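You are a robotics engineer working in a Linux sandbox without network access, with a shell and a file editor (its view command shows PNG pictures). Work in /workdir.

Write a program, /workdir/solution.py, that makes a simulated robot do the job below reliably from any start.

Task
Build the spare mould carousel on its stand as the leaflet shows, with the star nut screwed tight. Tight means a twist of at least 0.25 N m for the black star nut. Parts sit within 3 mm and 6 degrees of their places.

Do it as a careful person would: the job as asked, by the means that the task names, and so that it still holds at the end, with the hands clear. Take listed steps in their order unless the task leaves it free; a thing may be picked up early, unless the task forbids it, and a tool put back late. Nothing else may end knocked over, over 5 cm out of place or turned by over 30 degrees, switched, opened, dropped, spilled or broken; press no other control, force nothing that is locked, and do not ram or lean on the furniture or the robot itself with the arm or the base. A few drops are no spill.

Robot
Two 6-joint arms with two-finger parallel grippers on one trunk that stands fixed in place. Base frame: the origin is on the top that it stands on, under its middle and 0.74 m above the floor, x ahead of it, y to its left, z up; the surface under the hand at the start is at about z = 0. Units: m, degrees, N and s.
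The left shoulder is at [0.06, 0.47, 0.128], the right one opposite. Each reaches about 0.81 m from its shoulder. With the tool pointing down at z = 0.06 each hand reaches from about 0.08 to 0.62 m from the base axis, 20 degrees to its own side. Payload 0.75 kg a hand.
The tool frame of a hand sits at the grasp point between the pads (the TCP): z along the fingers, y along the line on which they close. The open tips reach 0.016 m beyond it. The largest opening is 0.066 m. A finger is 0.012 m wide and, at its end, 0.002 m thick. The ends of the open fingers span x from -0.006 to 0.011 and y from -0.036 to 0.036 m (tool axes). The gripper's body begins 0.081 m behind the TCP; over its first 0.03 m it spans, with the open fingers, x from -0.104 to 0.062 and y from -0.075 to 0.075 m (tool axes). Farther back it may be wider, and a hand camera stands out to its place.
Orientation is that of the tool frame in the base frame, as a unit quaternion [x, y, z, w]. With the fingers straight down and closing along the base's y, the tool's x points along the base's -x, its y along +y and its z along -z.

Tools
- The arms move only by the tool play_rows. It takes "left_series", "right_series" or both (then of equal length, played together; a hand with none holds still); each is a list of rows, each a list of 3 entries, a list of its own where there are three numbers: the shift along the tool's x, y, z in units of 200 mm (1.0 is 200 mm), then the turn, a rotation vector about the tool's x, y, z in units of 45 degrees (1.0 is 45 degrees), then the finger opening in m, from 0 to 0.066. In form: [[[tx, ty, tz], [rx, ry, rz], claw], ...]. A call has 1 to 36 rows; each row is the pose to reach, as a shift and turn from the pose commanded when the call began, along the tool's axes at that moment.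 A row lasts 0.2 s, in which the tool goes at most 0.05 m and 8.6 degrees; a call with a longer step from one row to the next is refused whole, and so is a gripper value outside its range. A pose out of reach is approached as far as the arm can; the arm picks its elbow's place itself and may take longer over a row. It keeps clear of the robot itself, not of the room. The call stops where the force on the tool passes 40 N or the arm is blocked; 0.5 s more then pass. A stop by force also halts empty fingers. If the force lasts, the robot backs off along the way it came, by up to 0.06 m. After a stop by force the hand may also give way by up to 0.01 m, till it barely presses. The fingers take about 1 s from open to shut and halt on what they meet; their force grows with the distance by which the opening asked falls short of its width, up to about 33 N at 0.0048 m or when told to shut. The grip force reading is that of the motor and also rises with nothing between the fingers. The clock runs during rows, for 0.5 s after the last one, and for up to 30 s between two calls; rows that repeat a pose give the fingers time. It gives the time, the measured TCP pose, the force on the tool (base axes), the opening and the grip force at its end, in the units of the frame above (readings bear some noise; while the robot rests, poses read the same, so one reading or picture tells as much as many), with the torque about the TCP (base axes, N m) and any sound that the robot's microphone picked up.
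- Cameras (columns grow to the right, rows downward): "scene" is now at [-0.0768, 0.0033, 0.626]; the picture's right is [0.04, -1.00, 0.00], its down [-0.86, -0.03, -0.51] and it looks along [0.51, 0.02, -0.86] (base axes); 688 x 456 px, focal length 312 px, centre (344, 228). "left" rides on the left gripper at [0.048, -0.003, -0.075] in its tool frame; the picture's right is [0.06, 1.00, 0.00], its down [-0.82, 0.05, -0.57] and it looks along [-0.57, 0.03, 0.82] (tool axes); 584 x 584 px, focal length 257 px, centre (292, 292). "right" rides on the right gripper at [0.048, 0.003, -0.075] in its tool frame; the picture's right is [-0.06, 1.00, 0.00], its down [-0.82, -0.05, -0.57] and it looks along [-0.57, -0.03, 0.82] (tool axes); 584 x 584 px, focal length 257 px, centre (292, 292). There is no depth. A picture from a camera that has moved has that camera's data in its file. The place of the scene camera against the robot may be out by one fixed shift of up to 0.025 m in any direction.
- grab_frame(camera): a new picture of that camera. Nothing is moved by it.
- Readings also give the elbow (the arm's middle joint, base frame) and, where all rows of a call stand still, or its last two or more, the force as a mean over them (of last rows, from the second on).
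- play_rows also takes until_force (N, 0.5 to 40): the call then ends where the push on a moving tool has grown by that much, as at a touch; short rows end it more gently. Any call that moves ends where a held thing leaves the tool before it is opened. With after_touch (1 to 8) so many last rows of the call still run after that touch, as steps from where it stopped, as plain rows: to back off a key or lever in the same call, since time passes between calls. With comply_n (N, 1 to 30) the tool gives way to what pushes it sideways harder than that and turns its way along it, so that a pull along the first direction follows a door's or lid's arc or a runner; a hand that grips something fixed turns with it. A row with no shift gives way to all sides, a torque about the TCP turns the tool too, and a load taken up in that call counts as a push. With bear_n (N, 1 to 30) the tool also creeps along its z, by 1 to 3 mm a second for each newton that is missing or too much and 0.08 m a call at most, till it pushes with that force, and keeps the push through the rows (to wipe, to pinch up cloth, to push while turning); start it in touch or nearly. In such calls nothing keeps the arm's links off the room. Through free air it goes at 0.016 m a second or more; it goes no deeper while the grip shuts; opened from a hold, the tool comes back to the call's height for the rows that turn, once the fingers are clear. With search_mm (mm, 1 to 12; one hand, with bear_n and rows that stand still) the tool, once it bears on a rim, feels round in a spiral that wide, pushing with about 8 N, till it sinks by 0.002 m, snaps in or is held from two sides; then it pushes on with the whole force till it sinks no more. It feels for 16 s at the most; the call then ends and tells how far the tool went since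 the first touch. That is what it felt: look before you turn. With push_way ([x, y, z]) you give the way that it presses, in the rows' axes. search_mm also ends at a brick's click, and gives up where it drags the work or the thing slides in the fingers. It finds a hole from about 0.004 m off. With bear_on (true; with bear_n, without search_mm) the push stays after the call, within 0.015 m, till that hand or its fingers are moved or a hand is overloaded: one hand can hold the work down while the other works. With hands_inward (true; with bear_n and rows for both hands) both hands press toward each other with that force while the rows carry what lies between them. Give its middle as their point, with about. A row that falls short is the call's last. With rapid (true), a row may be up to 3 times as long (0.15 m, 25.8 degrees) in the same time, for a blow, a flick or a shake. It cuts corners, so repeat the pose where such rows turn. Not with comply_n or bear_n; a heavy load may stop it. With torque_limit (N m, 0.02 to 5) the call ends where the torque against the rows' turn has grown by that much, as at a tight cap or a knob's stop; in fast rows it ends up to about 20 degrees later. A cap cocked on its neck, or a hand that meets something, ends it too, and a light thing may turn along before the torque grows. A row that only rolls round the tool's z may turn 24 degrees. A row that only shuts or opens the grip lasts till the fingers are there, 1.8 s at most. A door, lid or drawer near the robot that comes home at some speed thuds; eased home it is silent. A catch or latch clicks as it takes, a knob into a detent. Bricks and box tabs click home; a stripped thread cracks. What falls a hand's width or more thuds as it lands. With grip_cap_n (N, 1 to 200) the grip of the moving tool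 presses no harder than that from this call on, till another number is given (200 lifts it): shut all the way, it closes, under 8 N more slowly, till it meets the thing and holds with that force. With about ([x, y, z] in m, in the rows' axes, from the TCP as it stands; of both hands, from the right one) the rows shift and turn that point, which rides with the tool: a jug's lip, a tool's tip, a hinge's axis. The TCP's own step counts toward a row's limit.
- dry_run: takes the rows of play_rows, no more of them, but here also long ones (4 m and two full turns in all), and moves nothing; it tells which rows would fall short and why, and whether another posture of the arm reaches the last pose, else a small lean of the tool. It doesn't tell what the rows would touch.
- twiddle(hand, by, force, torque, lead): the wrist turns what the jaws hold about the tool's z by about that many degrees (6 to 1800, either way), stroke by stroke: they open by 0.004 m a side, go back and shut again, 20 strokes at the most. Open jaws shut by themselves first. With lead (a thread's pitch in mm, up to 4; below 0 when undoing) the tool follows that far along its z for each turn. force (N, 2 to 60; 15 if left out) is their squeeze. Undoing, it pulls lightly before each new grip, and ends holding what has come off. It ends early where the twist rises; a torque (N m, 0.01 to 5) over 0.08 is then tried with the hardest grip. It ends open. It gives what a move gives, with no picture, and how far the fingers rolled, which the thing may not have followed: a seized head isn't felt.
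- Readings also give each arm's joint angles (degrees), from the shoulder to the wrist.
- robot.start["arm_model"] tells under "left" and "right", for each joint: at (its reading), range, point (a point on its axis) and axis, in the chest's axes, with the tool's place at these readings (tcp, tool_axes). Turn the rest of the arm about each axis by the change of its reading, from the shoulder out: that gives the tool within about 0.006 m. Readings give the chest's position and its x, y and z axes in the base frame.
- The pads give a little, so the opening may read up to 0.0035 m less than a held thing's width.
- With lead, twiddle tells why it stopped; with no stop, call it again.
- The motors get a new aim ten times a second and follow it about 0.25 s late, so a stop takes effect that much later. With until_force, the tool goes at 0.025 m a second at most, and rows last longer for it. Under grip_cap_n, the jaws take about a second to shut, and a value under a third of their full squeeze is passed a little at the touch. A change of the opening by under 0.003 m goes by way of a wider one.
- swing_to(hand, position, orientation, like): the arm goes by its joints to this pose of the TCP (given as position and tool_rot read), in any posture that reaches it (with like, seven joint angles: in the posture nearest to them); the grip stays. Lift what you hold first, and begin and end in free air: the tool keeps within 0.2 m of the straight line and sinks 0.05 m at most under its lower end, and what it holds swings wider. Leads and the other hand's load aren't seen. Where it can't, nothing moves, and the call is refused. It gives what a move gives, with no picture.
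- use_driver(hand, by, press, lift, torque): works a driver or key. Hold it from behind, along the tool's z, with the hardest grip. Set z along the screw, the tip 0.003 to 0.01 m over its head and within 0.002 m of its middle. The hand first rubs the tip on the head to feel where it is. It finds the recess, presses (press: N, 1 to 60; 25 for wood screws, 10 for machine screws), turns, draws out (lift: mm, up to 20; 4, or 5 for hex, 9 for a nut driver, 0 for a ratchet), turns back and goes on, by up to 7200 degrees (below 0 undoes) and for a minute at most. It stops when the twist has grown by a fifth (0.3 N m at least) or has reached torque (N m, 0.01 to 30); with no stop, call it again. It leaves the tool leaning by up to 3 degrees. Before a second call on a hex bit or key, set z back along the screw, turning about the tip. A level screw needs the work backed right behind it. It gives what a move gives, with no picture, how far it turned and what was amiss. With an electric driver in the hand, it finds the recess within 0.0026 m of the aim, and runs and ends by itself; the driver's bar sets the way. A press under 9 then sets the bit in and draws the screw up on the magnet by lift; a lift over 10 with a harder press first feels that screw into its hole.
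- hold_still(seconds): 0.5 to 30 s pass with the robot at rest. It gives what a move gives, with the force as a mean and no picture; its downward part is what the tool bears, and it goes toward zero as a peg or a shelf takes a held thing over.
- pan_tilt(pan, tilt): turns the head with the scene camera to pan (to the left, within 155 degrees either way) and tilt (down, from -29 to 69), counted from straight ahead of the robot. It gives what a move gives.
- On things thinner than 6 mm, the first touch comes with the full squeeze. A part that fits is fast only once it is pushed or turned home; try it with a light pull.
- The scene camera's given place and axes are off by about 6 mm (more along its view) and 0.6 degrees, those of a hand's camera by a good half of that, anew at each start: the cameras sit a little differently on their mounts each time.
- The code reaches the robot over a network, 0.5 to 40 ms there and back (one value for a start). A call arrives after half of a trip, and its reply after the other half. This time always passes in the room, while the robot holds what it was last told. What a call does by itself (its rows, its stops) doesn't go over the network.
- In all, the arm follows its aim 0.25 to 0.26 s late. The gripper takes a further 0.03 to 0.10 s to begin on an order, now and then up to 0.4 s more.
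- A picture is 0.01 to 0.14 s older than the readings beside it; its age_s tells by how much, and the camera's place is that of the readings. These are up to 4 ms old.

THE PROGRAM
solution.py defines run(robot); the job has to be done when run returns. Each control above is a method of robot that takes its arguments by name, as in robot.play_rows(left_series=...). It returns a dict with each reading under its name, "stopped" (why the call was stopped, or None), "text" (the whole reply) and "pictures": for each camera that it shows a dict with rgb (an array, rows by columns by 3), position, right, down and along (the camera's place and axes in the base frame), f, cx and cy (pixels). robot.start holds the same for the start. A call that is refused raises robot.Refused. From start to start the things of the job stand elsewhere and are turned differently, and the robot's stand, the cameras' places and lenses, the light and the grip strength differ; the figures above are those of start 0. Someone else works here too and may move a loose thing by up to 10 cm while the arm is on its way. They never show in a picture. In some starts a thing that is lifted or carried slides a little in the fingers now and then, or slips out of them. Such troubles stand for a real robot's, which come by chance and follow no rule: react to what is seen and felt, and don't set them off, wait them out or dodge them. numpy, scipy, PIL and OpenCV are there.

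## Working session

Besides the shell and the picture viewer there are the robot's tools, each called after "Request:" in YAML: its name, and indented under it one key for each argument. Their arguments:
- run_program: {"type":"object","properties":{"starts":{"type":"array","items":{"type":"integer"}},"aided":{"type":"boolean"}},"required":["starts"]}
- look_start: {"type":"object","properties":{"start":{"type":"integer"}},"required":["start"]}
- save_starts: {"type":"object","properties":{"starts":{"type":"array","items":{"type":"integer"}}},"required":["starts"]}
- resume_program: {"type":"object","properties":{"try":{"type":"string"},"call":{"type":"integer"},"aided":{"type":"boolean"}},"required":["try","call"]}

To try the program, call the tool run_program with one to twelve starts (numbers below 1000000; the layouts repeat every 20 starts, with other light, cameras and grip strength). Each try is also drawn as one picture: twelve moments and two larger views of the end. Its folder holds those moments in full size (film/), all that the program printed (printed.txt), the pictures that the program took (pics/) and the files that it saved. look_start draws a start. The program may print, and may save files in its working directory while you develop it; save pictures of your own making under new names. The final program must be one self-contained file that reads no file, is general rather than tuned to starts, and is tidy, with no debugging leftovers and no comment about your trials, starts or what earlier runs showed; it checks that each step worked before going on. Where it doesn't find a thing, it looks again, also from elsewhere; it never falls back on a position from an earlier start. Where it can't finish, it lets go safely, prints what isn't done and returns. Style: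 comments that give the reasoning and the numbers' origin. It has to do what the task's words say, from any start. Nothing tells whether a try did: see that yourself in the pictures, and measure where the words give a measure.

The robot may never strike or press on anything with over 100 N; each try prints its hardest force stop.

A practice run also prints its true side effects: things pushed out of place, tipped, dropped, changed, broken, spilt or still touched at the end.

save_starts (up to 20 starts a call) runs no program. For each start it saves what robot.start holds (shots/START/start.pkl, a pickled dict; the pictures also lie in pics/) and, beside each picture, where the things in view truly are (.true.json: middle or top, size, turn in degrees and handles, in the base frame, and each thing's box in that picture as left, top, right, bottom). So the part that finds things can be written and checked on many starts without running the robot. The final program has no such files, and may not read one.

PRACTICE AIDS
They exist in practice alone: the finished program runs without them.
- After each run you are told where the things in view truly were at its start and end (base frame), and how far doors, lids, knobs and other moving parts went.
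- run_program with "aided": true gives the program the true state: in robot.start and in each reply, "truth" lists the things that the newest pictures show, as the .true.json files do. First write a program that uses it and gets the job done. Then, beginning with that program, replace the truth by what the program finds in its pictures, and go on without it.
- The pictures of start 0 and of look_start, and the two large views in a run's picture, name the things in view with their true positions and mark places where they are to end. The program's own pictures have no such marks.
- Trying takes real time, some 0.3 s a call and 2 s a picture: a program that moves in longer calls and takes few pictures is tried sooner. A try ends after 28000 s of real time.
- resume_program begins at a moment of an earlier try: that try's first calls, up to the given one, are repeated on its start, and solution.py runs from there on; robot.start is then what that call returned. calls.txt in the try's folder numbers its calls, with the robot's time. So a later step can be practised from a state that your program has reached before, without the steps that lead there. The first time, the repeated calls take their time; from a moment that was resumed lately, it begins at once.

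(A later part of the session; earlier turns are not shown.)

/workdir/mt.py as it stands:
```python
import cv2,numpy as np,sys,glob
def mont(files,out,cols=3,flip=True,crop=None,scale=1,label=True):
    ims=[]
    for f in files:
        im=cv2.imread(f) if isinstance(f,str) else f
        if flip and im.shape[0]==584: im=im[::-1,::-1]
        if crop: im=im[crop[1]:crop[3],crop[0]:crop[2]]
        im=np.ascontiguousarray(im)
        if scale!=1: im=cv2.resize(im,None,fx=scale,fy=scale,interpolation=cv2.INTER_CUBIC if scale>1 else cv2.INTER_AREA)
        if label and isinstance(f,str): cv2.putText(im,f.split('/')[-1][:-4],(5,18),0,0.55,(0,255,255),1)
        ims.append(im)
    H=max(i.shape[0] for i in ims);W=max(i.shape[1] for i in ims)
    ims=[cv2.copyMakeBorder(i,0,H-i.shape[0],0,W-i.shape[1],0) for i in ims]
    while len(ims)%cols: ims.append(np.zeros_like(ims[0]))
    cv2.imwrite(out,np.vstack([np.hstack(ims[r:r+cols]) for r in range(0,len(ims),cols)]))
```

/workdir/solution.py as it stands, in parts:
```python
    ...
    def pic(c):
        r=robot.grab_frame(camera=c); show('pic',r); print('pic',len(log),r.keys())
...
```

View /workdir/view/a.png

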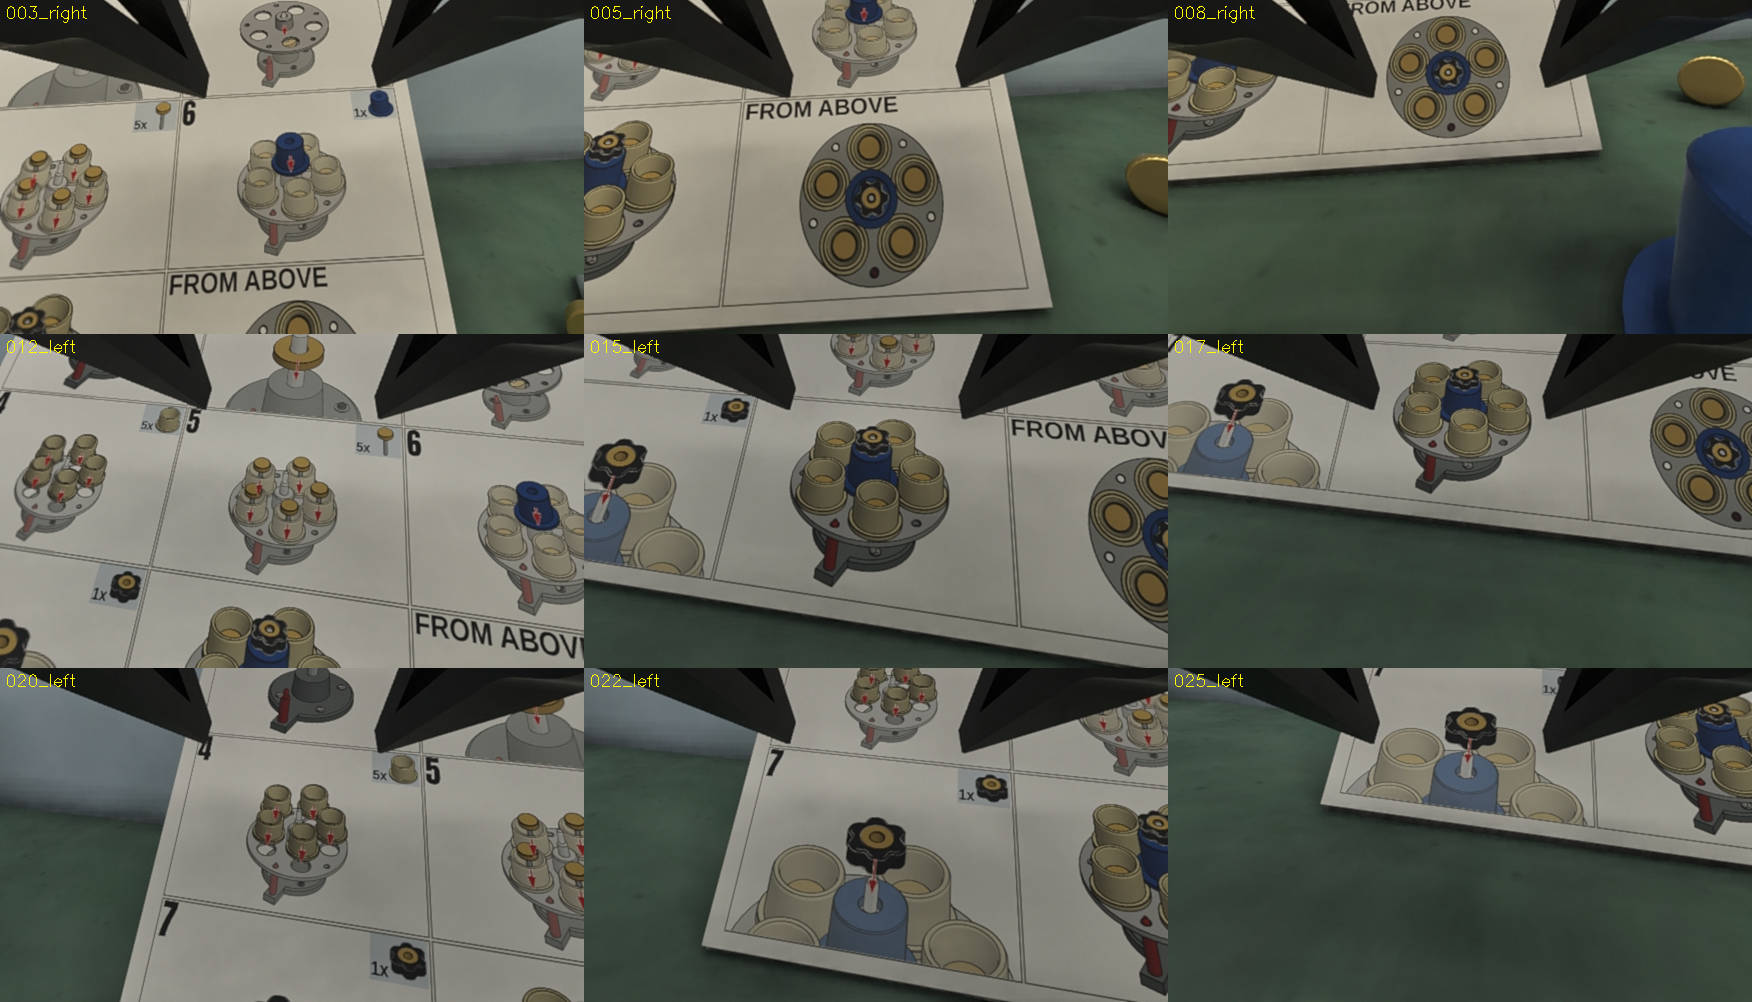

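View /workdir/view/b.png

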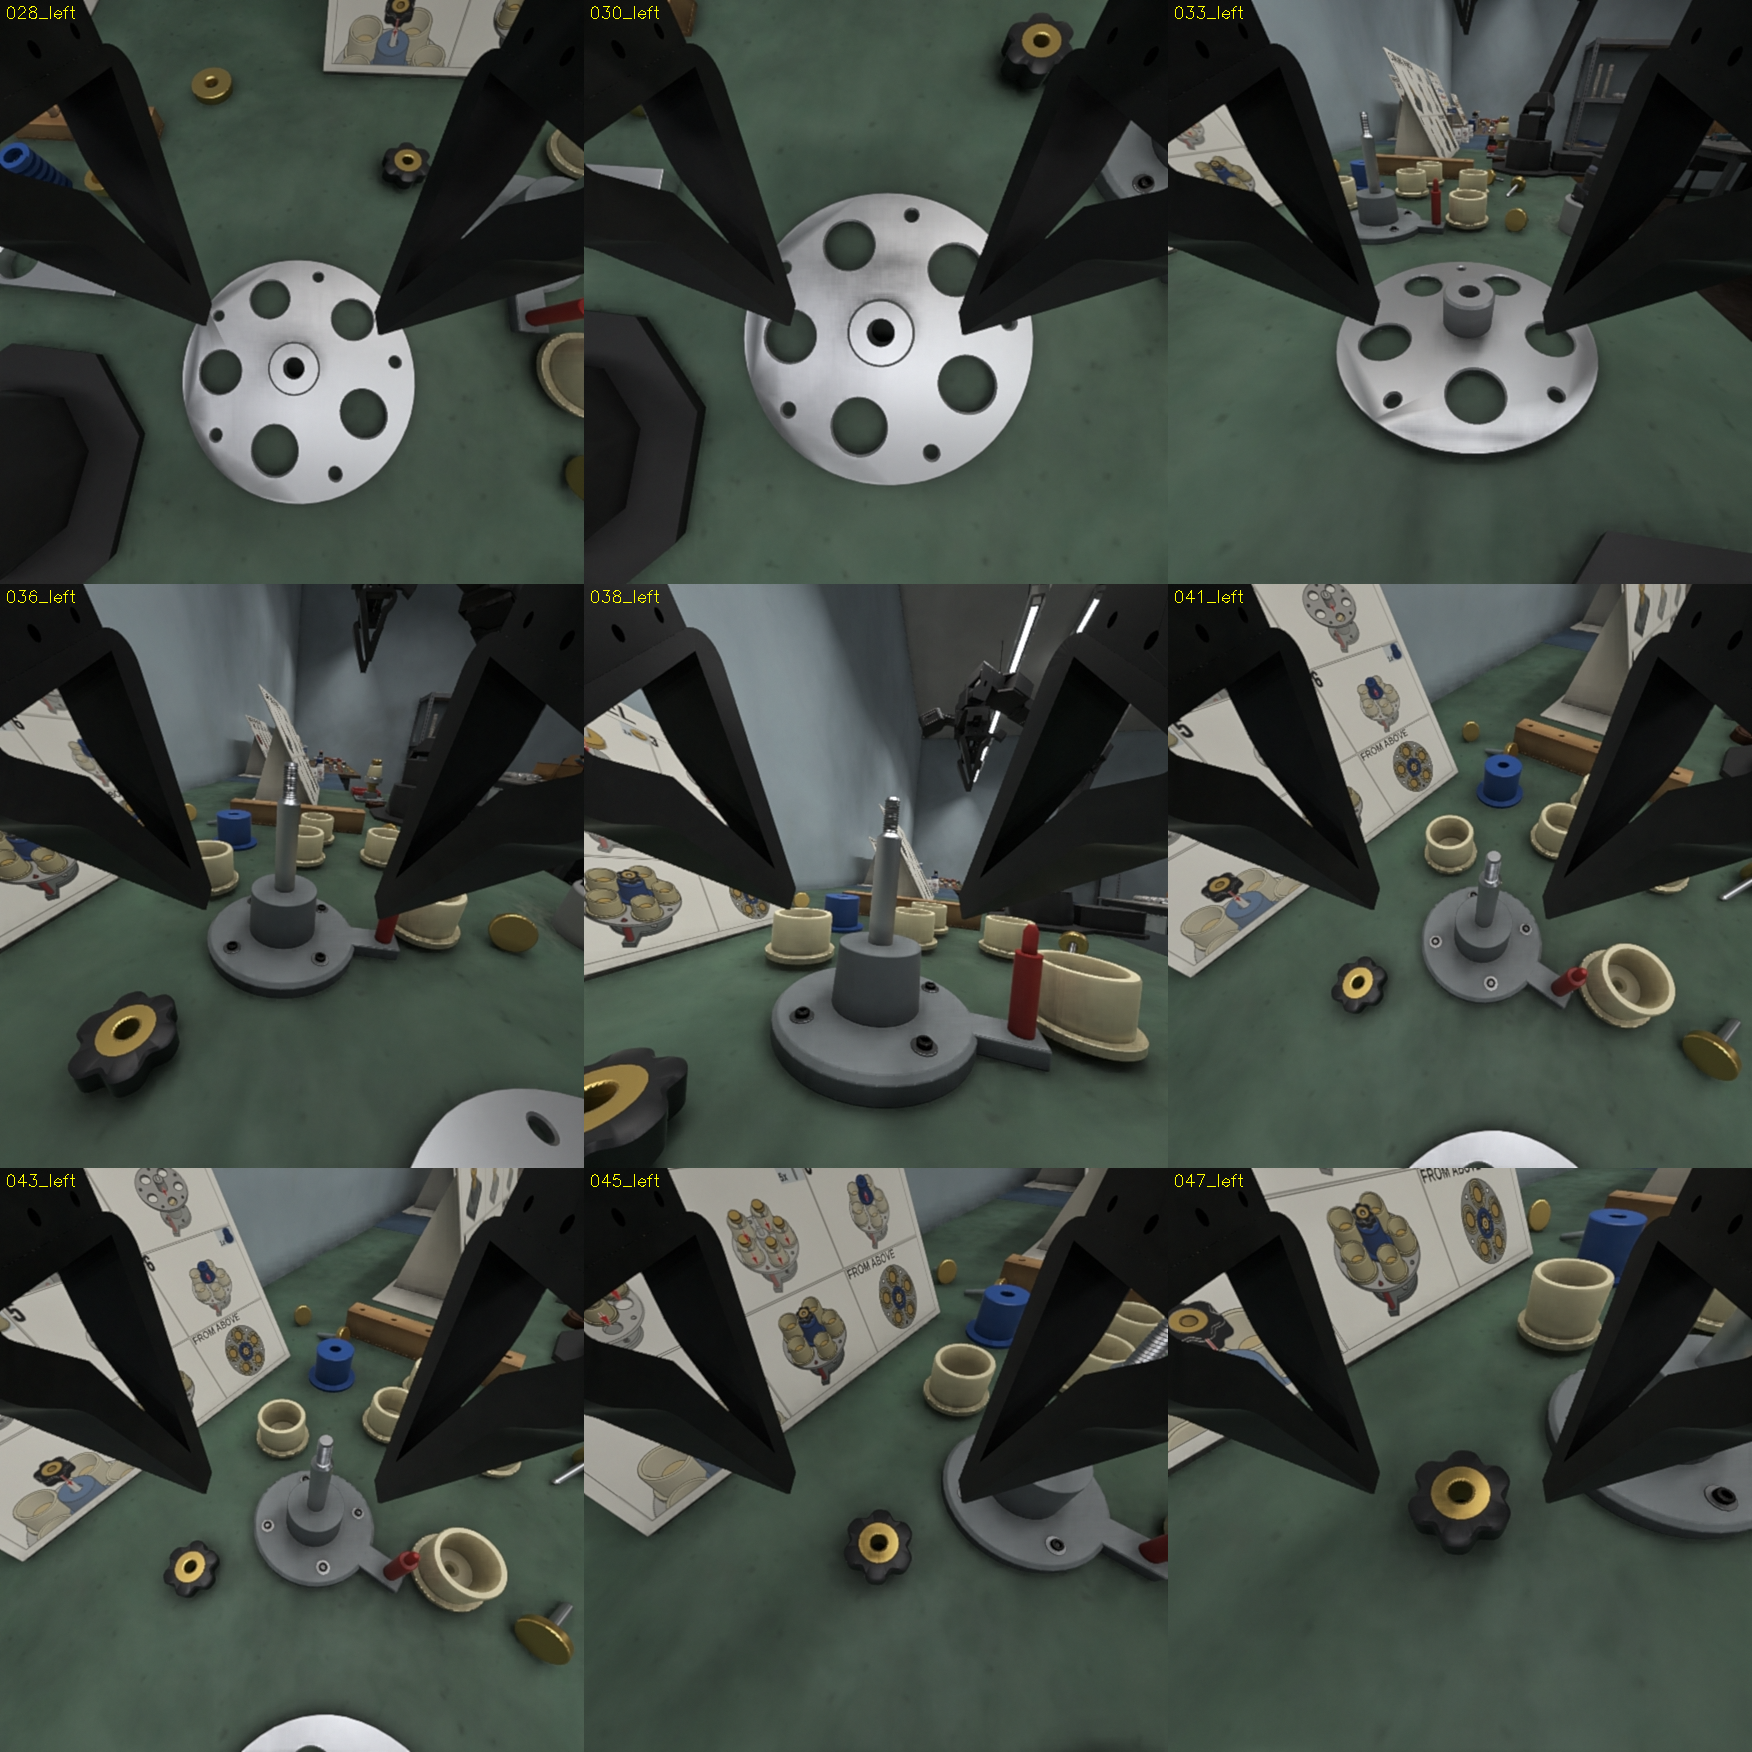

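View /workdir/view/c.png

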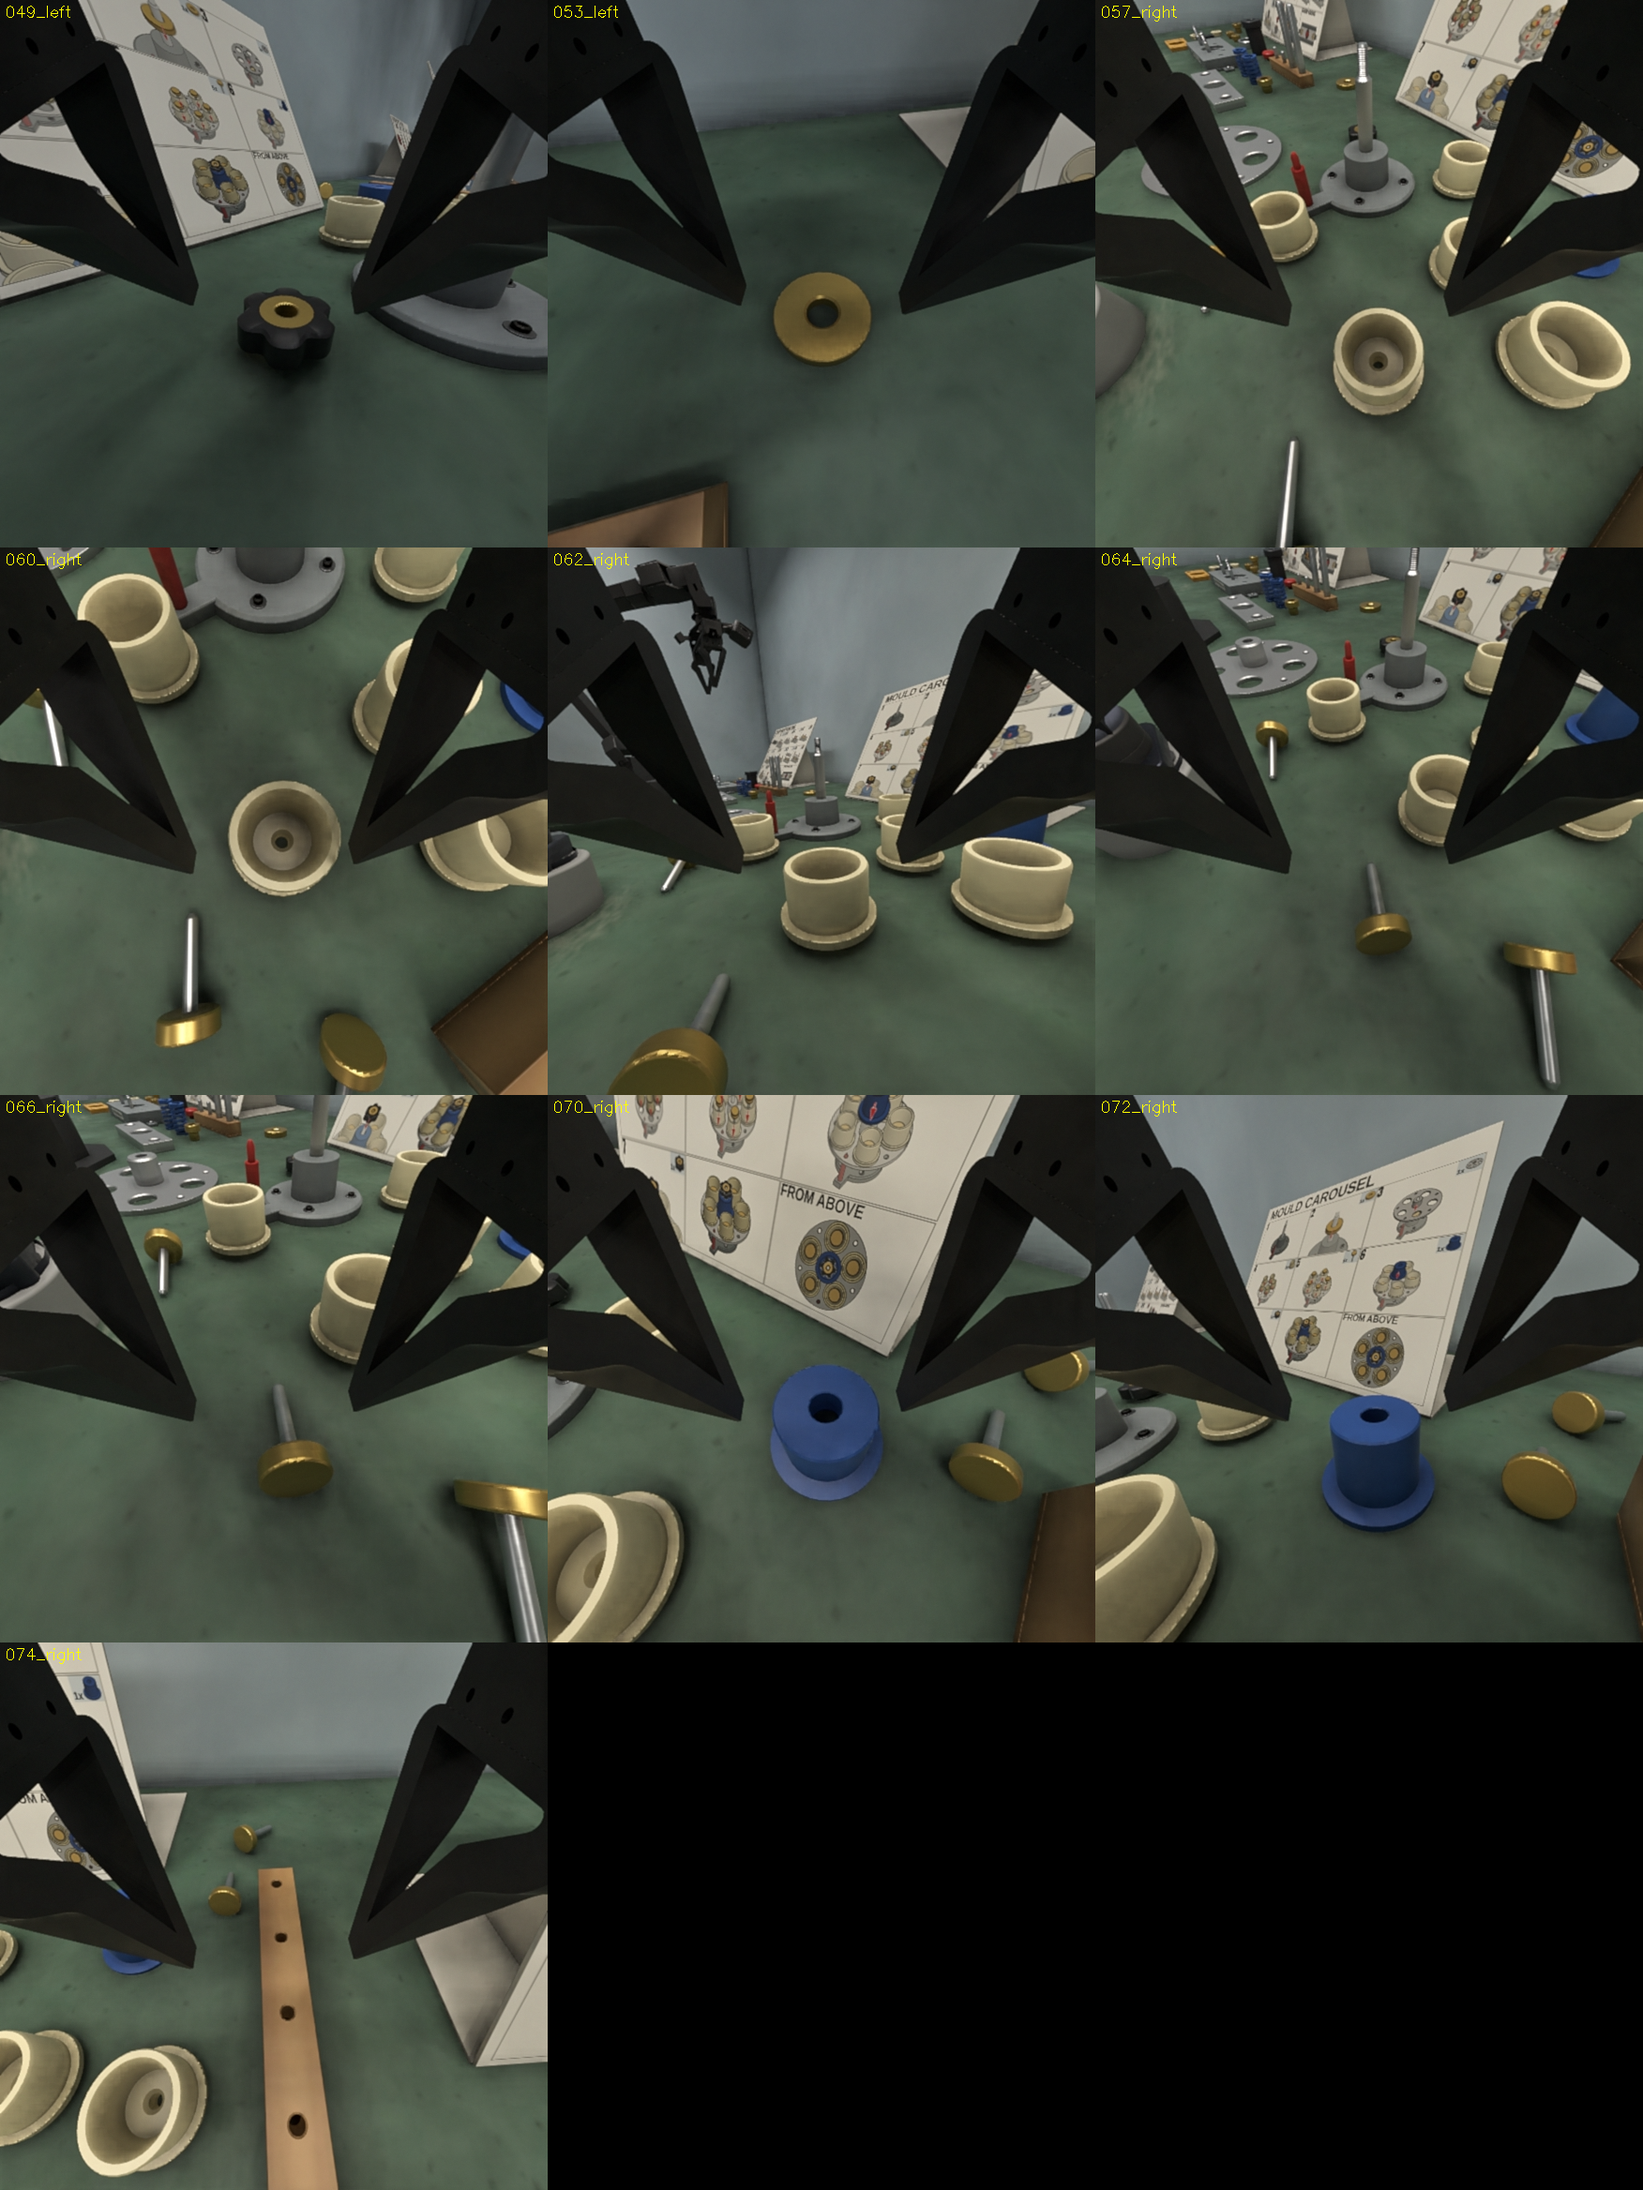

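```bash
cd /workdir && python3 - <<'E'
import pickle,numpy as np,sys
from scipy.spatial.transform import Rotation as Rot
np.set_printoptions(precision=4,suppress=True,linewidth=200)
for i in range(0,20,2):
    s=pickle.load(open(f'shots/{i}/start.pkl','rb'))
    for h in ('left','right'):
        R=Rot.from_quat(s[h+'_tool_rot']).as_matrix(); p=np.array(s[h+'_position']); c=s['pictures'][h]
        print(i,h,R.T@(c['position']-p),R.T@c['along'],R.T@c['right'],c['f'],c['cx'],c['rgb'].shape, s[h+'_width'])
    c=s['pictures']['scene']; print('   scene',c['position'],c['f'],s['head pan, tilt'],s['chest position'],s['arm_model']['left']['point'][1])
from mt import *
ims=[pickle.load(open(f'shots/{i}/start.pkl','rb'))['pictures'][h]['rgb'][:,:,::-1] for i in (1,2,3,8) for h in ('left','right')]
mont(ims,'view/a.png',cols=4,scale=0.7)
E
```

```text
0 left [ 0.0471 -0.0037 -0.0746] [-0.5741  0.0348  0.8182] [0.0623 0.9981 0.0014] 257.2 292.0 (584, 584, 3) 0.066
0 right [ 0.0492  0.0029 -0.074 ] [-0.5739 -0.0357  0.8181] [-0.0591  0.9982  0.0021] 257.2 292.0 (584, 584, 3) 0.0663
   scene [-0.0768  0.0033  0.626 ] 312.5 [2.3, 59.2] [-0.0, -0.0001, 0.128] [0.06, 0.47, 0.0]
2 left [ 0.0472 -0.0036 -0.0742] [-0.5743  0.0335  0.8179] [0.0609 0.9981 0.0018] 257.2 292.0 (584, 584, 3) 0.0661
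2 right [ 0.049   0.0025 -0.0741] [-0.5753 -0.0366  0.8171] [-0.0604  0.9982  0.0022] 257.2 292.0 (584, 584, 3) 0.0661
   scene [-0.0801  0.0001  0.6229] 289.4 [0.1, 61.4] [0.0001, 0.0001, 0.1279] [0.06, 0.47, 0.0]
4 left [ 0.0478 -0.0022 -0.0744] [-0.5727  0.0348  0.819 ] [0.0606 0.9982 0.0001] 257.2 292.0 (584, 584, 3) 0.066
4 right [ 0.0474  0.002  -0.0744] [-0.5744 -0.0337  0.8178] [-0.0582  0.9983  0.0003] 257.2 292.0 (584, 584, 3) 0.0662
   scene [-0.0817 -0.001   0.6216] 339.6 [-0.7, 62.3] [-0.0, -0.0, 0.1281] [0.06, 0.47, 0.0]
6 left [ 0.048  -0.0019 -0.0745] [-0.573   0.0337  0.8189] [0.0595 0.9982 0.0005] 257.2 292.0 (584, 584, 3) 0.0658
6 right [ 0.0472  0.0025 -0.0744] [-0.5726 -0.0363  0.819 ] [-0.0612  0.9981  0.0014] 257.2 292.0 (584, 584, 3) 0.0662
   scene [-0.0804  0.0188  0.6246] 328.9 [13.3, 60.1] [-0.0, -0.0001, 0.1281] [0.06, 0.47, 0.0]
8 left [ 0.0485 -0.003  -0.0741] [-0.5722  0.034   0.8194] [0.0618 0.998  0.0018] 257.2 292.0 (584, 584, 3) 0.0659
8 right [ 0.0474  0.0042 -0.0743] [-0.5723 -0.035   0.8193] [-0.0584  0.9983  0.0019] 257.2 292.0 (584, 584, 3) 0.0659
   scene [-0.0799  0.0035  0.6231] 265.7 [2.5, 61.2] [0.0, 0.0, 0.128] [0.06, 0.47, 0.0]
10 left [ 0.048  -0.0022 -0.0745] [-0.5753  0.0349  0.8172] [ 0.0595  0.9982 -0.0008] 257.2 292.0 (584, 584, 3) 0.0661
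10 right [ 0.0469  0.0024 -0.0744] [-0.5752 -0.0354  0.8172] [-0.0599  0.9982  0.0012] 257.2 292.0 (584, 584, 3) 0.0659
   scene [-0.0815  0.0105  0.6223] 269.3 [7.6, 61.8] [-0.0, -0.0002, 0.1281] [0.06, 0.47, 0.0]
12 left [ 0.0486 -0.0022 -0.0746] [-0.5734  0.0346  0.8186] [0.0612 0.9982 0.0007] 257.2 292.0 (584, 584, 3) 0.0659
12 right [ 0.0467  0.0029 -0.0743] [-0.5729 -0.0347  0.8189] [-0.0596  0.9982  0.0006] 257.2 292.0 (584, 584, 3) 0.0659
   scene [-0.0762  0.0028  0.6264] 339.3 [1.9, 58.9] [0.0004, 0.0001, 0.1279] [0.06, 0.47, 0.0]
14 left [ 0.0487 -0.0019 -0.0743] [-0.5742  0.0348  0.8179] [ 0.0592  0.9983 -0.001 ] 257.2 292.0 (584, 584, 3) 0.0663
14 right [ 0.0467  0.0029 -0.0742] [-0.5736 -0.0339  0.8184] [-0.0597  0.9982 -0.0005] 257.2 292.0 (584, 584, 3) 0.0661
   scene [-0.0774 -0.0042  0.6254] 331.7 [-2.9, 59.6] [-0.0001, -0.0, 0.1279] [0.06, 0.47, 0.0]
16 left [ 0.0491 -0.003  -0.0744] [-0.574   0.035   0.8182] [ 0.06    0.9983 -0.0007] 257.2 292.0 (584, 584, 3) 0.0661
16 right [ 0.0467  0.004  -0.074 ] [-0.5745 -0.0339  0.8178] [-0.0599  0.9982 -0.0007] 257.2 292.0 (584, 584, 3) 0.0659
   scene [-0.0765  0.0052  0.6262] 261.7 [3.6, 59.0] [-0.0, -0.0, 0.1282] [0.06, 0.47, 0.0]
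18 left [ 0.0481 -0.0036 -0.0742] [-0.5748  0.0345  0.8175] [0.0599 0.9982 0.0001] 257.2 292.0 (584, 584, 3) 0.0661
18 right [ 0.0485  0.0035 -0.074 ] [-0.5746 -0.0316  0.8179] [-0.0592  0.9983 -0.003 ] 257.2 292.0 (584, 584, 3) 0.0661
   scene [-0.0803 -0.0188  0.6247] 355.3 [-13.2, 60.1] [0.0, 0.0001, 0.1278] [0.06, 0.47, 0.0]
```

View /workdir/view/a.png

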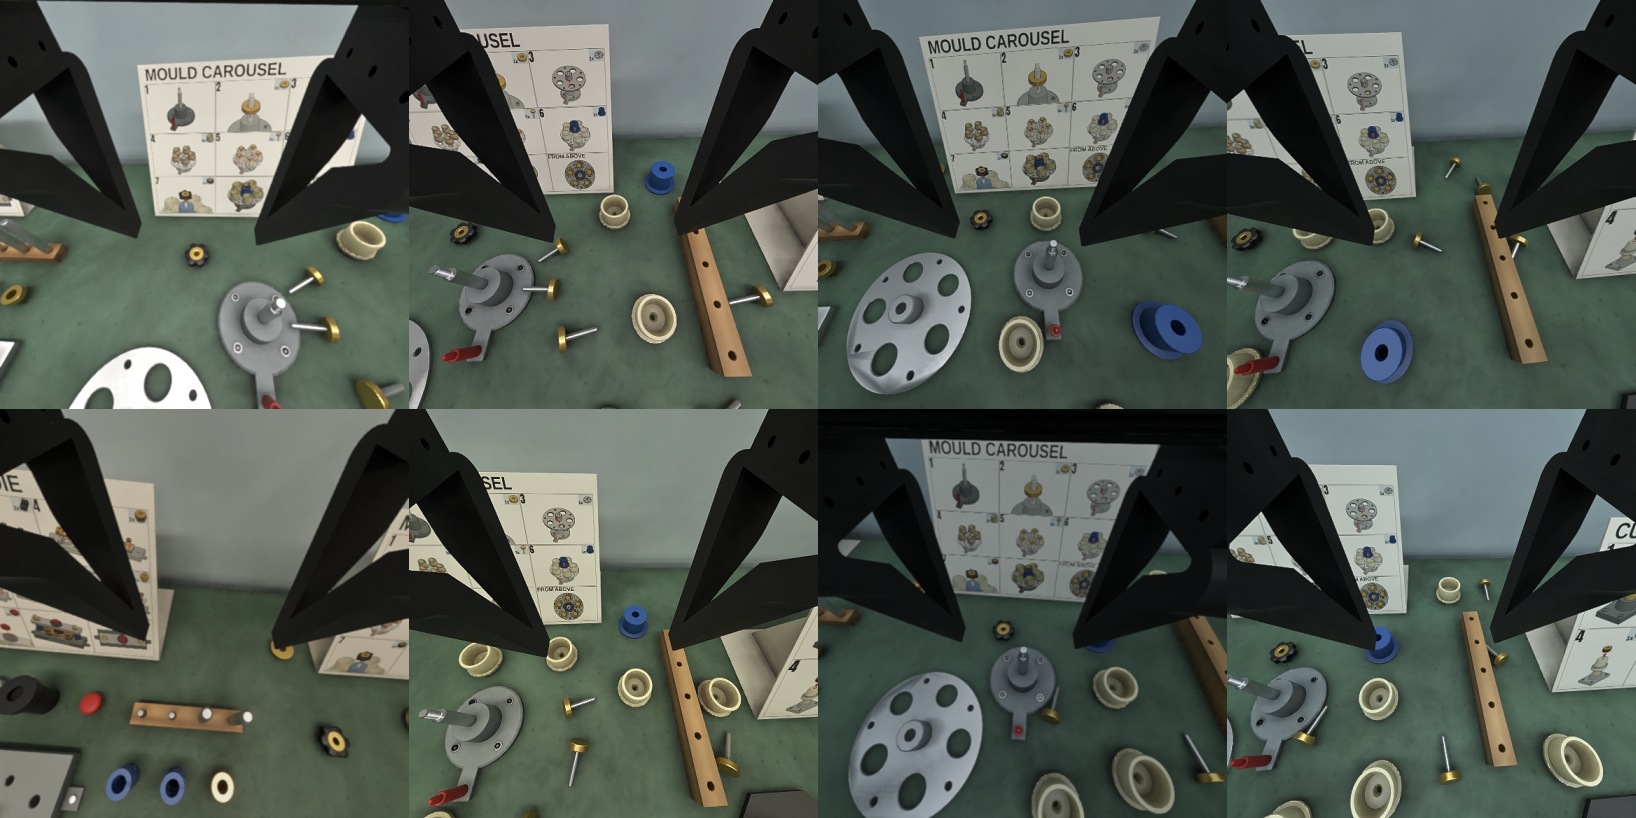

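```bash
mkdir -p /workdir/dev && cd /workdir/dev && cp ../mt.py . && cat > fit0.py <<'E'
import numpy as np, cv2, pickle
from scipy.spatial.transform import Rotation as Rot
np.set_printoptions(precision=4,suppress=True,linewidth=200)
def pose(R=np.eye(3),p=(0,0,0)):
    T=np.eye(4);T[:3,:3]=R;T[:3,3]=p;return T
def inv(T): return pose(T[:3,:3].T,-T[:3,:3].T@T[:3,3])
def rv(v): return Rot.from_rotvec(v).as_matrix()
def ap(T,P): return P@T[:3,:3].T+T[:3,3]
class View:
    def __init__(s,pic):
        s.rgb=pic['rgb']; s.f=pic['f']; s.c=np.array([pic['cx'],pic['cy']])-0.5
        R=np.stack([pic['right'],pic['down'],pic['along']],1); s.T=pose(Rot.from_matrix(R).as_matrix(),pic['position'])
        s.im=cv2.GaussianBlur(s.rgb.astype(np.float32),(0,0),0.7)
        s.dark=cv2.dilate((cv2.medianBlur(s.rgb,5).max(2)<38).astype(np.uint8),np.ones((7,7),np.uint8))
    def px(s,P): return P[...,:2]/P[...,2:]*s.f+s.c
    def ray(s,uv): return np.append((np.asarray(uv,float)-s.c)/s.f,1)
def contour(shape,T,f,step=3):
    """shape: rims (r,z,cx,cy), walls (r,z0,z1,cx,cy), solids (ri,ro,z0,z1,cx,cy). returns ids,param"""
    C=inv(T)[:3,3]; d=np.linalg.norm(C); out=[]
    for i,(r,z,cx,cy) in enumerate(shape['rims']):
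        n=int(np.clip(2*np.pi*r*f/d/step,12,160)); a=np.arange(n)*2*np.pi/n
        out+= [(0,i,x) for x in a]
    for i,(r,z0,z1,cx,cy) in enumerate(shape['walls']):
        n=int(np.clip((z1-z0)*f/d/step,2,40))
        for sg in (1,2): out+=[(sg,i,(k+.5)/n) for k in range(n)]
    K=np.array(out); P,D=points(shape,K,C)
    vis=np.ones(len(P),bool); V=C-P; e=4e-4
    for ri,ro,z0,z1,cx,cy in shape['solids']:
        t0=(z0+e-P[:,2])/V[:,2]; t1=(z1-e-P[:,2])/V[:,2]
        a=np.clip(np.minimum(t0,t1),0,1); b=np.clip(np.maximum(t0,t1),0,1)
        Q=P[:,:2]-[cx,cy]; W=V[:,:2]
        tm=np.clip(-(Q*W).sum(1)/(W*W).sum(1),a,b)
        rr=lambda t:np.linalg.norm(Q+t[:,None]*W,axis=1)
        vis&=~((b>a)&(rr(tm)<ro-e)&(np.maximum(rr(a),rr(b))>ri+e*(ri>0)))
    return K[vis]
def points(shape,K,C):
    P=np.zeros((len(K),3));D=np.zeros((len(K),3))
    m=K[:,0]==0
    if m.any():
        r,z,cx,cy=np.array(shape['rims'])[K[m,1].astype(int)].T; a=K[m,2]
        P[m]=np.c_[cx+r*np.cos(a),cy+r*np.sin(a),z]; D[m]=np.c_[-np.sin(a),np.cos(a),0*a]
    m=~m
    if m.any():
        r,z0,z1,cx,cy=np.array(shape['walls'])[K[m,1].astype(int)].T
        a=np.arctan2(C[1]-cy,C[0]-cx)+np.where(K[m,0]==1,1,-1)*np.arccos(np.clip(r/np.hypot(C[0]-cx,C[1]-cy),0,1))
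        P[m]=np.c_[cx+r*np.cos(a),cy+r*np.sin(a),z0+(z1-z0)*K[m,2]]; D[m]=[0,0,1]
    return P,D
def edges(v,shape,T,L,usedark=True):
    K=contour(shape,T,v.f); P,D=points(shape,K,inv(T)[:3,3])
    uv=v.px(ap(T,P)); t=v.px(ap(T,P+1e-4*D))-uv; t/=np.linalg.norm(t,axis=1,keepdims=True)+1e-12; n=t[:,::-1]*[1,-1]
    H,W=v.rgb.shape[:2]; ok=(uv[:,0]>3)&(uv[:,0]<W-4)&(uv[:,1]>3)&(uv[:,1]<H-4)&(ap(T,P)[:,2]>0.01)
    if usedark: ok[ok]=v.dark[uv[ok,1].astype(int),uv[ok,0].astype(int)]==0
    K,uv,t,n=K[ok],uv[ok],t[ok],n[ok]
    s=np.arange(-L-1,L+1.01,0.5); prof=0
    for o in (-1,0,1):
        g=(uv[:,None]+s[None,:,None]*n[:,None]+o*t[:,None]).astype(np.float32)
        prof=prof+cv2.remap(v.im,g[...,0],g[...,1],cv2.INTER_CUBIC,borderMode=cv2.BORDER_REPLICATE)/3
    G=np.linalg.norm(prof[:,2:]-prof[:,:-2],axis=2); s=s[1:-1]
    pk=(G[:,1:-1]>=G[:,:-2])&(G[:,1:-1]>G[:,2:])
    sc=np.where(pk,np.sqrt(G[:,1:-1])*np.exp(-(s[1:-1]/L)**2),0); j=sc.argmax(1)+1; i=np.arange(len(j))
    a,b,c=G[i,j-1],G[i,j],G[i,j+1]; off=s[j]+0.25*(a-c)/np.minimum(a-2*b+c,-1e-6)
    ok=(sc.max(1)>0)&(b>3)
    return K[ok],(uv+off[:,None]*n)[ok],n[ok],np.minimum(b/12,1)[ok]
def resid(v,shape,T,E):
    K,q,n,w=E; P,_=points(shape,K,inv(T)[:3,3]); return ((v.px(ap(T,P))-q)*n).sum(1)
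def fit(v,shape,T,Ls=(10,6,4,3,2,2),usedark=True,rotprior=0.2):
    for L in Ls:
        E=edges(v,shape,T,L,usedark)
        for it in range(4):
            r=resid(v,shape,T,E); J=np.stack([(resid(v,shape,T@pose(rv(d[:3]),d[3:]),E)-r)/1e-5 for d in np.eye(6)*1e-5],1)
            w=E[3]/(1+(r/(0.2*L))**2)
            d=-np.linalg.solve(J.T@(J*w[:,None])+np.diag([1/rotprior**2]*3+[1e3]*3),J.T@(w*r)); T=T@pose(rv(d[:3]),d[3:])
    return T,E,resid(v,shape,T,E)
def draw(v,shape,T,scale=4,pad=15,E=None,size=None):
    K=contour(shape,T,v.f,step=2); P,_=points(shape,K,inv(T)[:3,3]); uv=v.px(ap(T,P))
    H,W=v.rgb.shape[:2]
    lo=np.clip(uv.min(0)-pad,0,[W-9,H-9]).astype(int); hi=np.clip(uv.max(0)+pad,9,[W,H]).astype(int)
    if size: scale=size/max(hi-lo)
    im=cv2.resize(v.rgb[lo[1]:hi[1],lo[0]:hi[0],::-1],None,fx=scale,fy=scale,interpolation=cv2.INTER_CUBIC)
    for u in uv: cv2.circle(im,tuple((((u-lo+.5)*scale-.5)*16).astype(int)),12,(255,0,255),-1,cv2.LINE_AA,4)
    return im[::-1,::-1] if H==584 else im
def load(run):
    import glob
    return pickle.load(open(glob.glob(f'/workdir/runs/{run}*/log.pkl')[0],'rb'))
E
cat > t1.py <<'E'
from fit0 import *
from mt import mont
log=load('004')
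pics=[];last=None
for tag,r in log:
    if tag=='swing': last=r
    else:
        h=list(r['pictures'])[0]; v=View(r['pictures'][h]); v.h=h; v.r=last; v.truth=r['truth']; pics.append(v)
        Tt=pose(Rot.from_quat(last[h+'_tool_rot']).as_matrix(),last[h+'_position']); X=inv(Tt)@v.T
        print(len(pics)-1,h,X[:3,3],Rot.from_matrix(X[:3,:3]).as_rotvec(degrees=True),last[h+'_joint angles'])
pickle.dump(pics,open('p4.pkl','wb'))
print(pics[10].truth if not isinstance(pics[10].truth,dict) else pics[10].truth.keys())
def crop(i,x,y,s,k): return cv2.resize(pics[i].rgb[::-1,::-1,::-1][y-s:y+s,x-s:x+s],None,fx=k,fy=k,interpolation=cv2.INTER_CUBIC)
mont([crop(13,305,275,75,3.6),crop(13,440,400,75,3.6),crop(11,300,350,90,3),crop(21,305,310,75,3.6),crop(22,300,385,75,3.6),crop(21,200,470,90,3)],'../view/a.png')
E
python3 t1.py
```

```text
0 right [ 0.0492  0.0028 -0.0754] [-27.0526 -28.5206  90.1417] [46.9, 32.1, 0.0, 58.2, -35.4, 62.2, 55.6]
1 right [ 0.0491  0.0029 -0.0754] [-26.8681 -28.4966  90.166 ] [48.7, 31.9, 0.0, 74.6, -42.8, 51.3, 69.5]
2 right [ 0.0491  0.0027 -0.0752] [-26.902  -28.5658  90.0753] [51.5, 31.8, 0.0, 86.2, -51.8, 44.8, 84.4]
3 left [ 0.0477 -0.0037 -0.0742] [-28.0962 -26.3992  83.4466] [51.0, 48.3, 0.0, 29.4, -34.2, 75.1, 51.2]
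4 left [ 0.0477 -0.0036 -0.0741] [-28.0303 -26.4812  83.4951] [53.1, 43.0, 0.0, 56.0, -40.4, 60.2, 66.8]
5 left [ 0.0479 -0.0037 -0.0741] [-28.1231 -26.4343  83.5065] [55.2, 40.6, 0.0, 66.2, -44.5, 55.6, 74.8]
6 left [ 0.0476 -0.0039 -0.0739] [-28.1576 -26.4548  83.5286] [39.5, 21.3, 0.0, 77.3, -35.2, 51.8, 54.4]
7 left [ 0.0478 -0.0039 -0.0738] [-28.0809 -26.4352  83.4692] [41.8, 21.1, 0.0, 92.0, -45.1, 41.8, 69.6]
8 left [ 0.0477 -0.0041 -0.0739] [-28.199  -26.4168  83.4606] [44.6, 21.8, 0.0, 102.5, -57.7, 36.0, 87.6]
9 left [ 0.0473 -0.0036 -0.0745] [-28.0619 -26.5571  83.5677] [47.2, -6.5, 0.0, 114.2, 14.2, 87.3, 44.7]
10 left [ 0.0474 -0.0038 -0.0748] [-28.0454 -26.4734  83.6574] [44.4, 1.0, 0.0, 119.9, 20.2, 82.3, 37.3]
11 left [ 0.0473 -0.0022 -0.0739] [-28.1163 -26.5029  83.615 ] [32.6, -39.5, 0.0, 151.0, 19.5, 59.7, -66.4]
12 left [ 0.0473 -0.0023 -0.0737] [-28.1649 -26.4378  83.5401] [42.4, 2.3, 0.0, 115.0, 29.8, 47.2, -64.8]
13 left [ 0.0476 -0.0024 -0.0735] [-28.324  -26.5182  83.589 ] [40.5, 3.4, 0.0, 130.9, 92.5, 31.8, -119.0]
14 left [ 0.0471 -0.003  -0.0743] [-28.1019 -26.4983  83.5348] [55.8, 17.7, 0.0, 72.9, 0.2, 90.4, -4.3]
15 left [ 0.0471 -0.003  -0.0743] [-28.1136 -26.4848  83.5409] [55.8, 17.7, 0.0, 72.9, 0.2, 90.4, -4.3]
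16 left [ 0.0471 -0.0025 -0.0744] [-28.1856 -26.588   83.5023] [44.0, 20.4, 0.0, 83.3, 0.1, 76.9, -15.8]
17 left [ 0.0468 -0.003  -0.0747] [-28.1444 -26.4734  83.5285] [44.1, 24.6, 0.0, 90.5, 0.1, 65.4, -15.9]
18 left [ 0.047  -0.0029 -0.0736] [-28.2003 -26.4942  83.6002] [38.1, 10.9, 0.0, 117.7, 24.1, 27.3, -41.4]
19 left [ 0.0472 -0.0034 -0.0743] [-28.0813 -26.5382  83.4953] [10.9, 23.0, 0.0, 93.3, -0.1, 64.2, -9.0]
20 right [ 0.0487  0.0043 -0.0743] [-26.8165 -28.4839  90.1262] [66.8, 2.3, 0.0, 108.7, 0.0, 69.8, 6.9]
21 right [ 0.0484  0.0041 -0.0741] [-26.7754 -28.48    90.2308] [65.8, 20.8, 0.0, 95.1, 2.2, 89.4, 5.1]
22 right [ 0.0487  0.0039 -0.0749] [-26.873  -28.4285  90.1229] [73.9, -24.3, 0.0, 152.3, -33.4, 16.6, 43.1]
23 right [ 0.0485  0.0039 -0.0745] [-26.7915 -28.4586  90.0512] [79.8, -6.1, 0.0, 123.3, -0.4, 63.5, 20.1]
24 right [ 0.049   0.0039 -0.0741] [-26.7774 -28.6402  90.0296] [79.9, -1.4, 0.0, 127.1, -0.4, 54.7, 20.1]
25 right [ 0.0488  0.0039 -0.074 ] [-26.7895 -28.6403  90.1595] [38.9, 27.5, 0.0, 78.6, 0.1, 75.3, -1.4]
26 right [ 0.0491  0.0039 -0.0747] [-26.8298 -28.5006  90.057 ] [39.1, 4.1, 0.0, 119.8, 1.0, 23.2, -1.5]
27 right [ 0.0495  0.0025 -0.0744] [-26.8964 -28.55    90.0655] [29.8, 0.6, 0.0, 106.9, 0.0, 74.4, 29.3]
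[{'name': 'brass thrust ring', 'centre': [0.493, 0.387, 0.005], 'size': [0.05, 0.05, 0.01], 'yaw': -124.0, 'tilt': 0, 'foot_top_z': [0.0, 0.01]}, {'name': 'index plate', 'centre': [0.172, 0.246, 0.019], 'size': [0.2, 0.2, 0.037], 'yaw': 10.0, 'tilt': 0, 'foot_top_z': [0.0, 0.037]}, {'name': 'nylon cup mould', 'centre': [0.415, -0.02, 0.024], 'size': [0.066, 0.066, 0.047], 'yaw': -173.0, 'tilt': 0, 'foot_top_z': [0.0, 0.047]}, {'name': 'brass ejector', 'centre': [0.109, 0.003, 0.011], 'size': [0.033, 0.033, 0.06], 'yaw': 154.0, 'tilt': 75, 'foot_top_z': [-0.013, 0.035]}, {'name': 'nylon cup mould', 'centre': [0.197, -0.148, 0.024], 'size': [0.066, 0.066, 0.047], 'yaw': -14.0, 'tilt': 0, 'foot_top_z': [0.0, 0.047]}, {'name': 'brass ejector', 'centre': [0.582, -0.287, 0.011], 'size': [0.033, 0.033, 0.06], 'yaw': -127.0, 'tilt': 75, 'foot_top_z': [-0.016, 0.038]}, {'name': 'nylon cup mould', 'centre': [0.317, -0.121, 0.024], 'size': [0.066, 0.066, 0.047], 'yaw': -175.0, 'tilt': 0, 'foot_top_z': [0.0, 0.047]}, {'name': 'brass ejector', 'centre': [0.112, -0.179, 0.011], 'size': [0.033, 0.033, 0.06], 'yaw': -26.0, 'tilt': 75, 'foot_top_z': [-0.013, 0.034]}, {'name': 'nylon cup mould', 'centre': [0.301, -0.214, 0.024], 'size': [0.066, 0.066, 0.047], 'yaw': 164.0, 'tilt': 0, 'foot_top_z': [0.0, 0.047]}, {'name': 'brass ejector', 'centre': [0.489, -0.253, 0.011], 'size': [0.033, 0.033, 0.06], 'yaw': -92.0, 'tilt': 75, 'foot_top_z': [-0.013, 0.034]}, {'name': 'nylon cup mould', 'centre': [0.194, 0.016, 0.024], 'size': [0.066, 0.066, 0.047], 'yaw': 98.0, 'tilt': 0, 'foot_top_z': [0.0, 0.047]}, {'name': 'brass ejector', 'centre': [0.15, -0.276, 0.011], 'size': [0.033, 0.033, 0.06], 'yaw': 138.0, 'tilt': 75, 'foot_top_z': [-0.013, 0.034]}, {'name': 'blue clamp bell', 'centre': [0.433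, -0.168, 0.025], 'size': [0.073, 0.073, 0.05], 'yaw': 120.0, 'tilt': 0, 'foot_top_z': [0.0, 0.05]}, {'name': 'black star nut', 'centre': [0.383, 0.156, 0.01], 'size': [0.047, 0.047, 0.02], 'yaw': -58.0, 'tilt': 0, 'foot_top_z': [0.0, 0.02]}, {'name': 'brass guide bush', 'centre': [0.337, 0.47, 0.013], 'size': [0.032, 0.032, 0.025], 'yaw': -90.0, 'tilt': 0, 'foot_top_z': [0.0, 0.025]}, {'name': 'punch plate', 'centre': [0.245, 0.535, 0.008], 'size': [0.226, 0.058, 0.016], 'yaw': -90.0, 'tilt': 0, 'foot_top_z': [0.0, 0.016]}]
```

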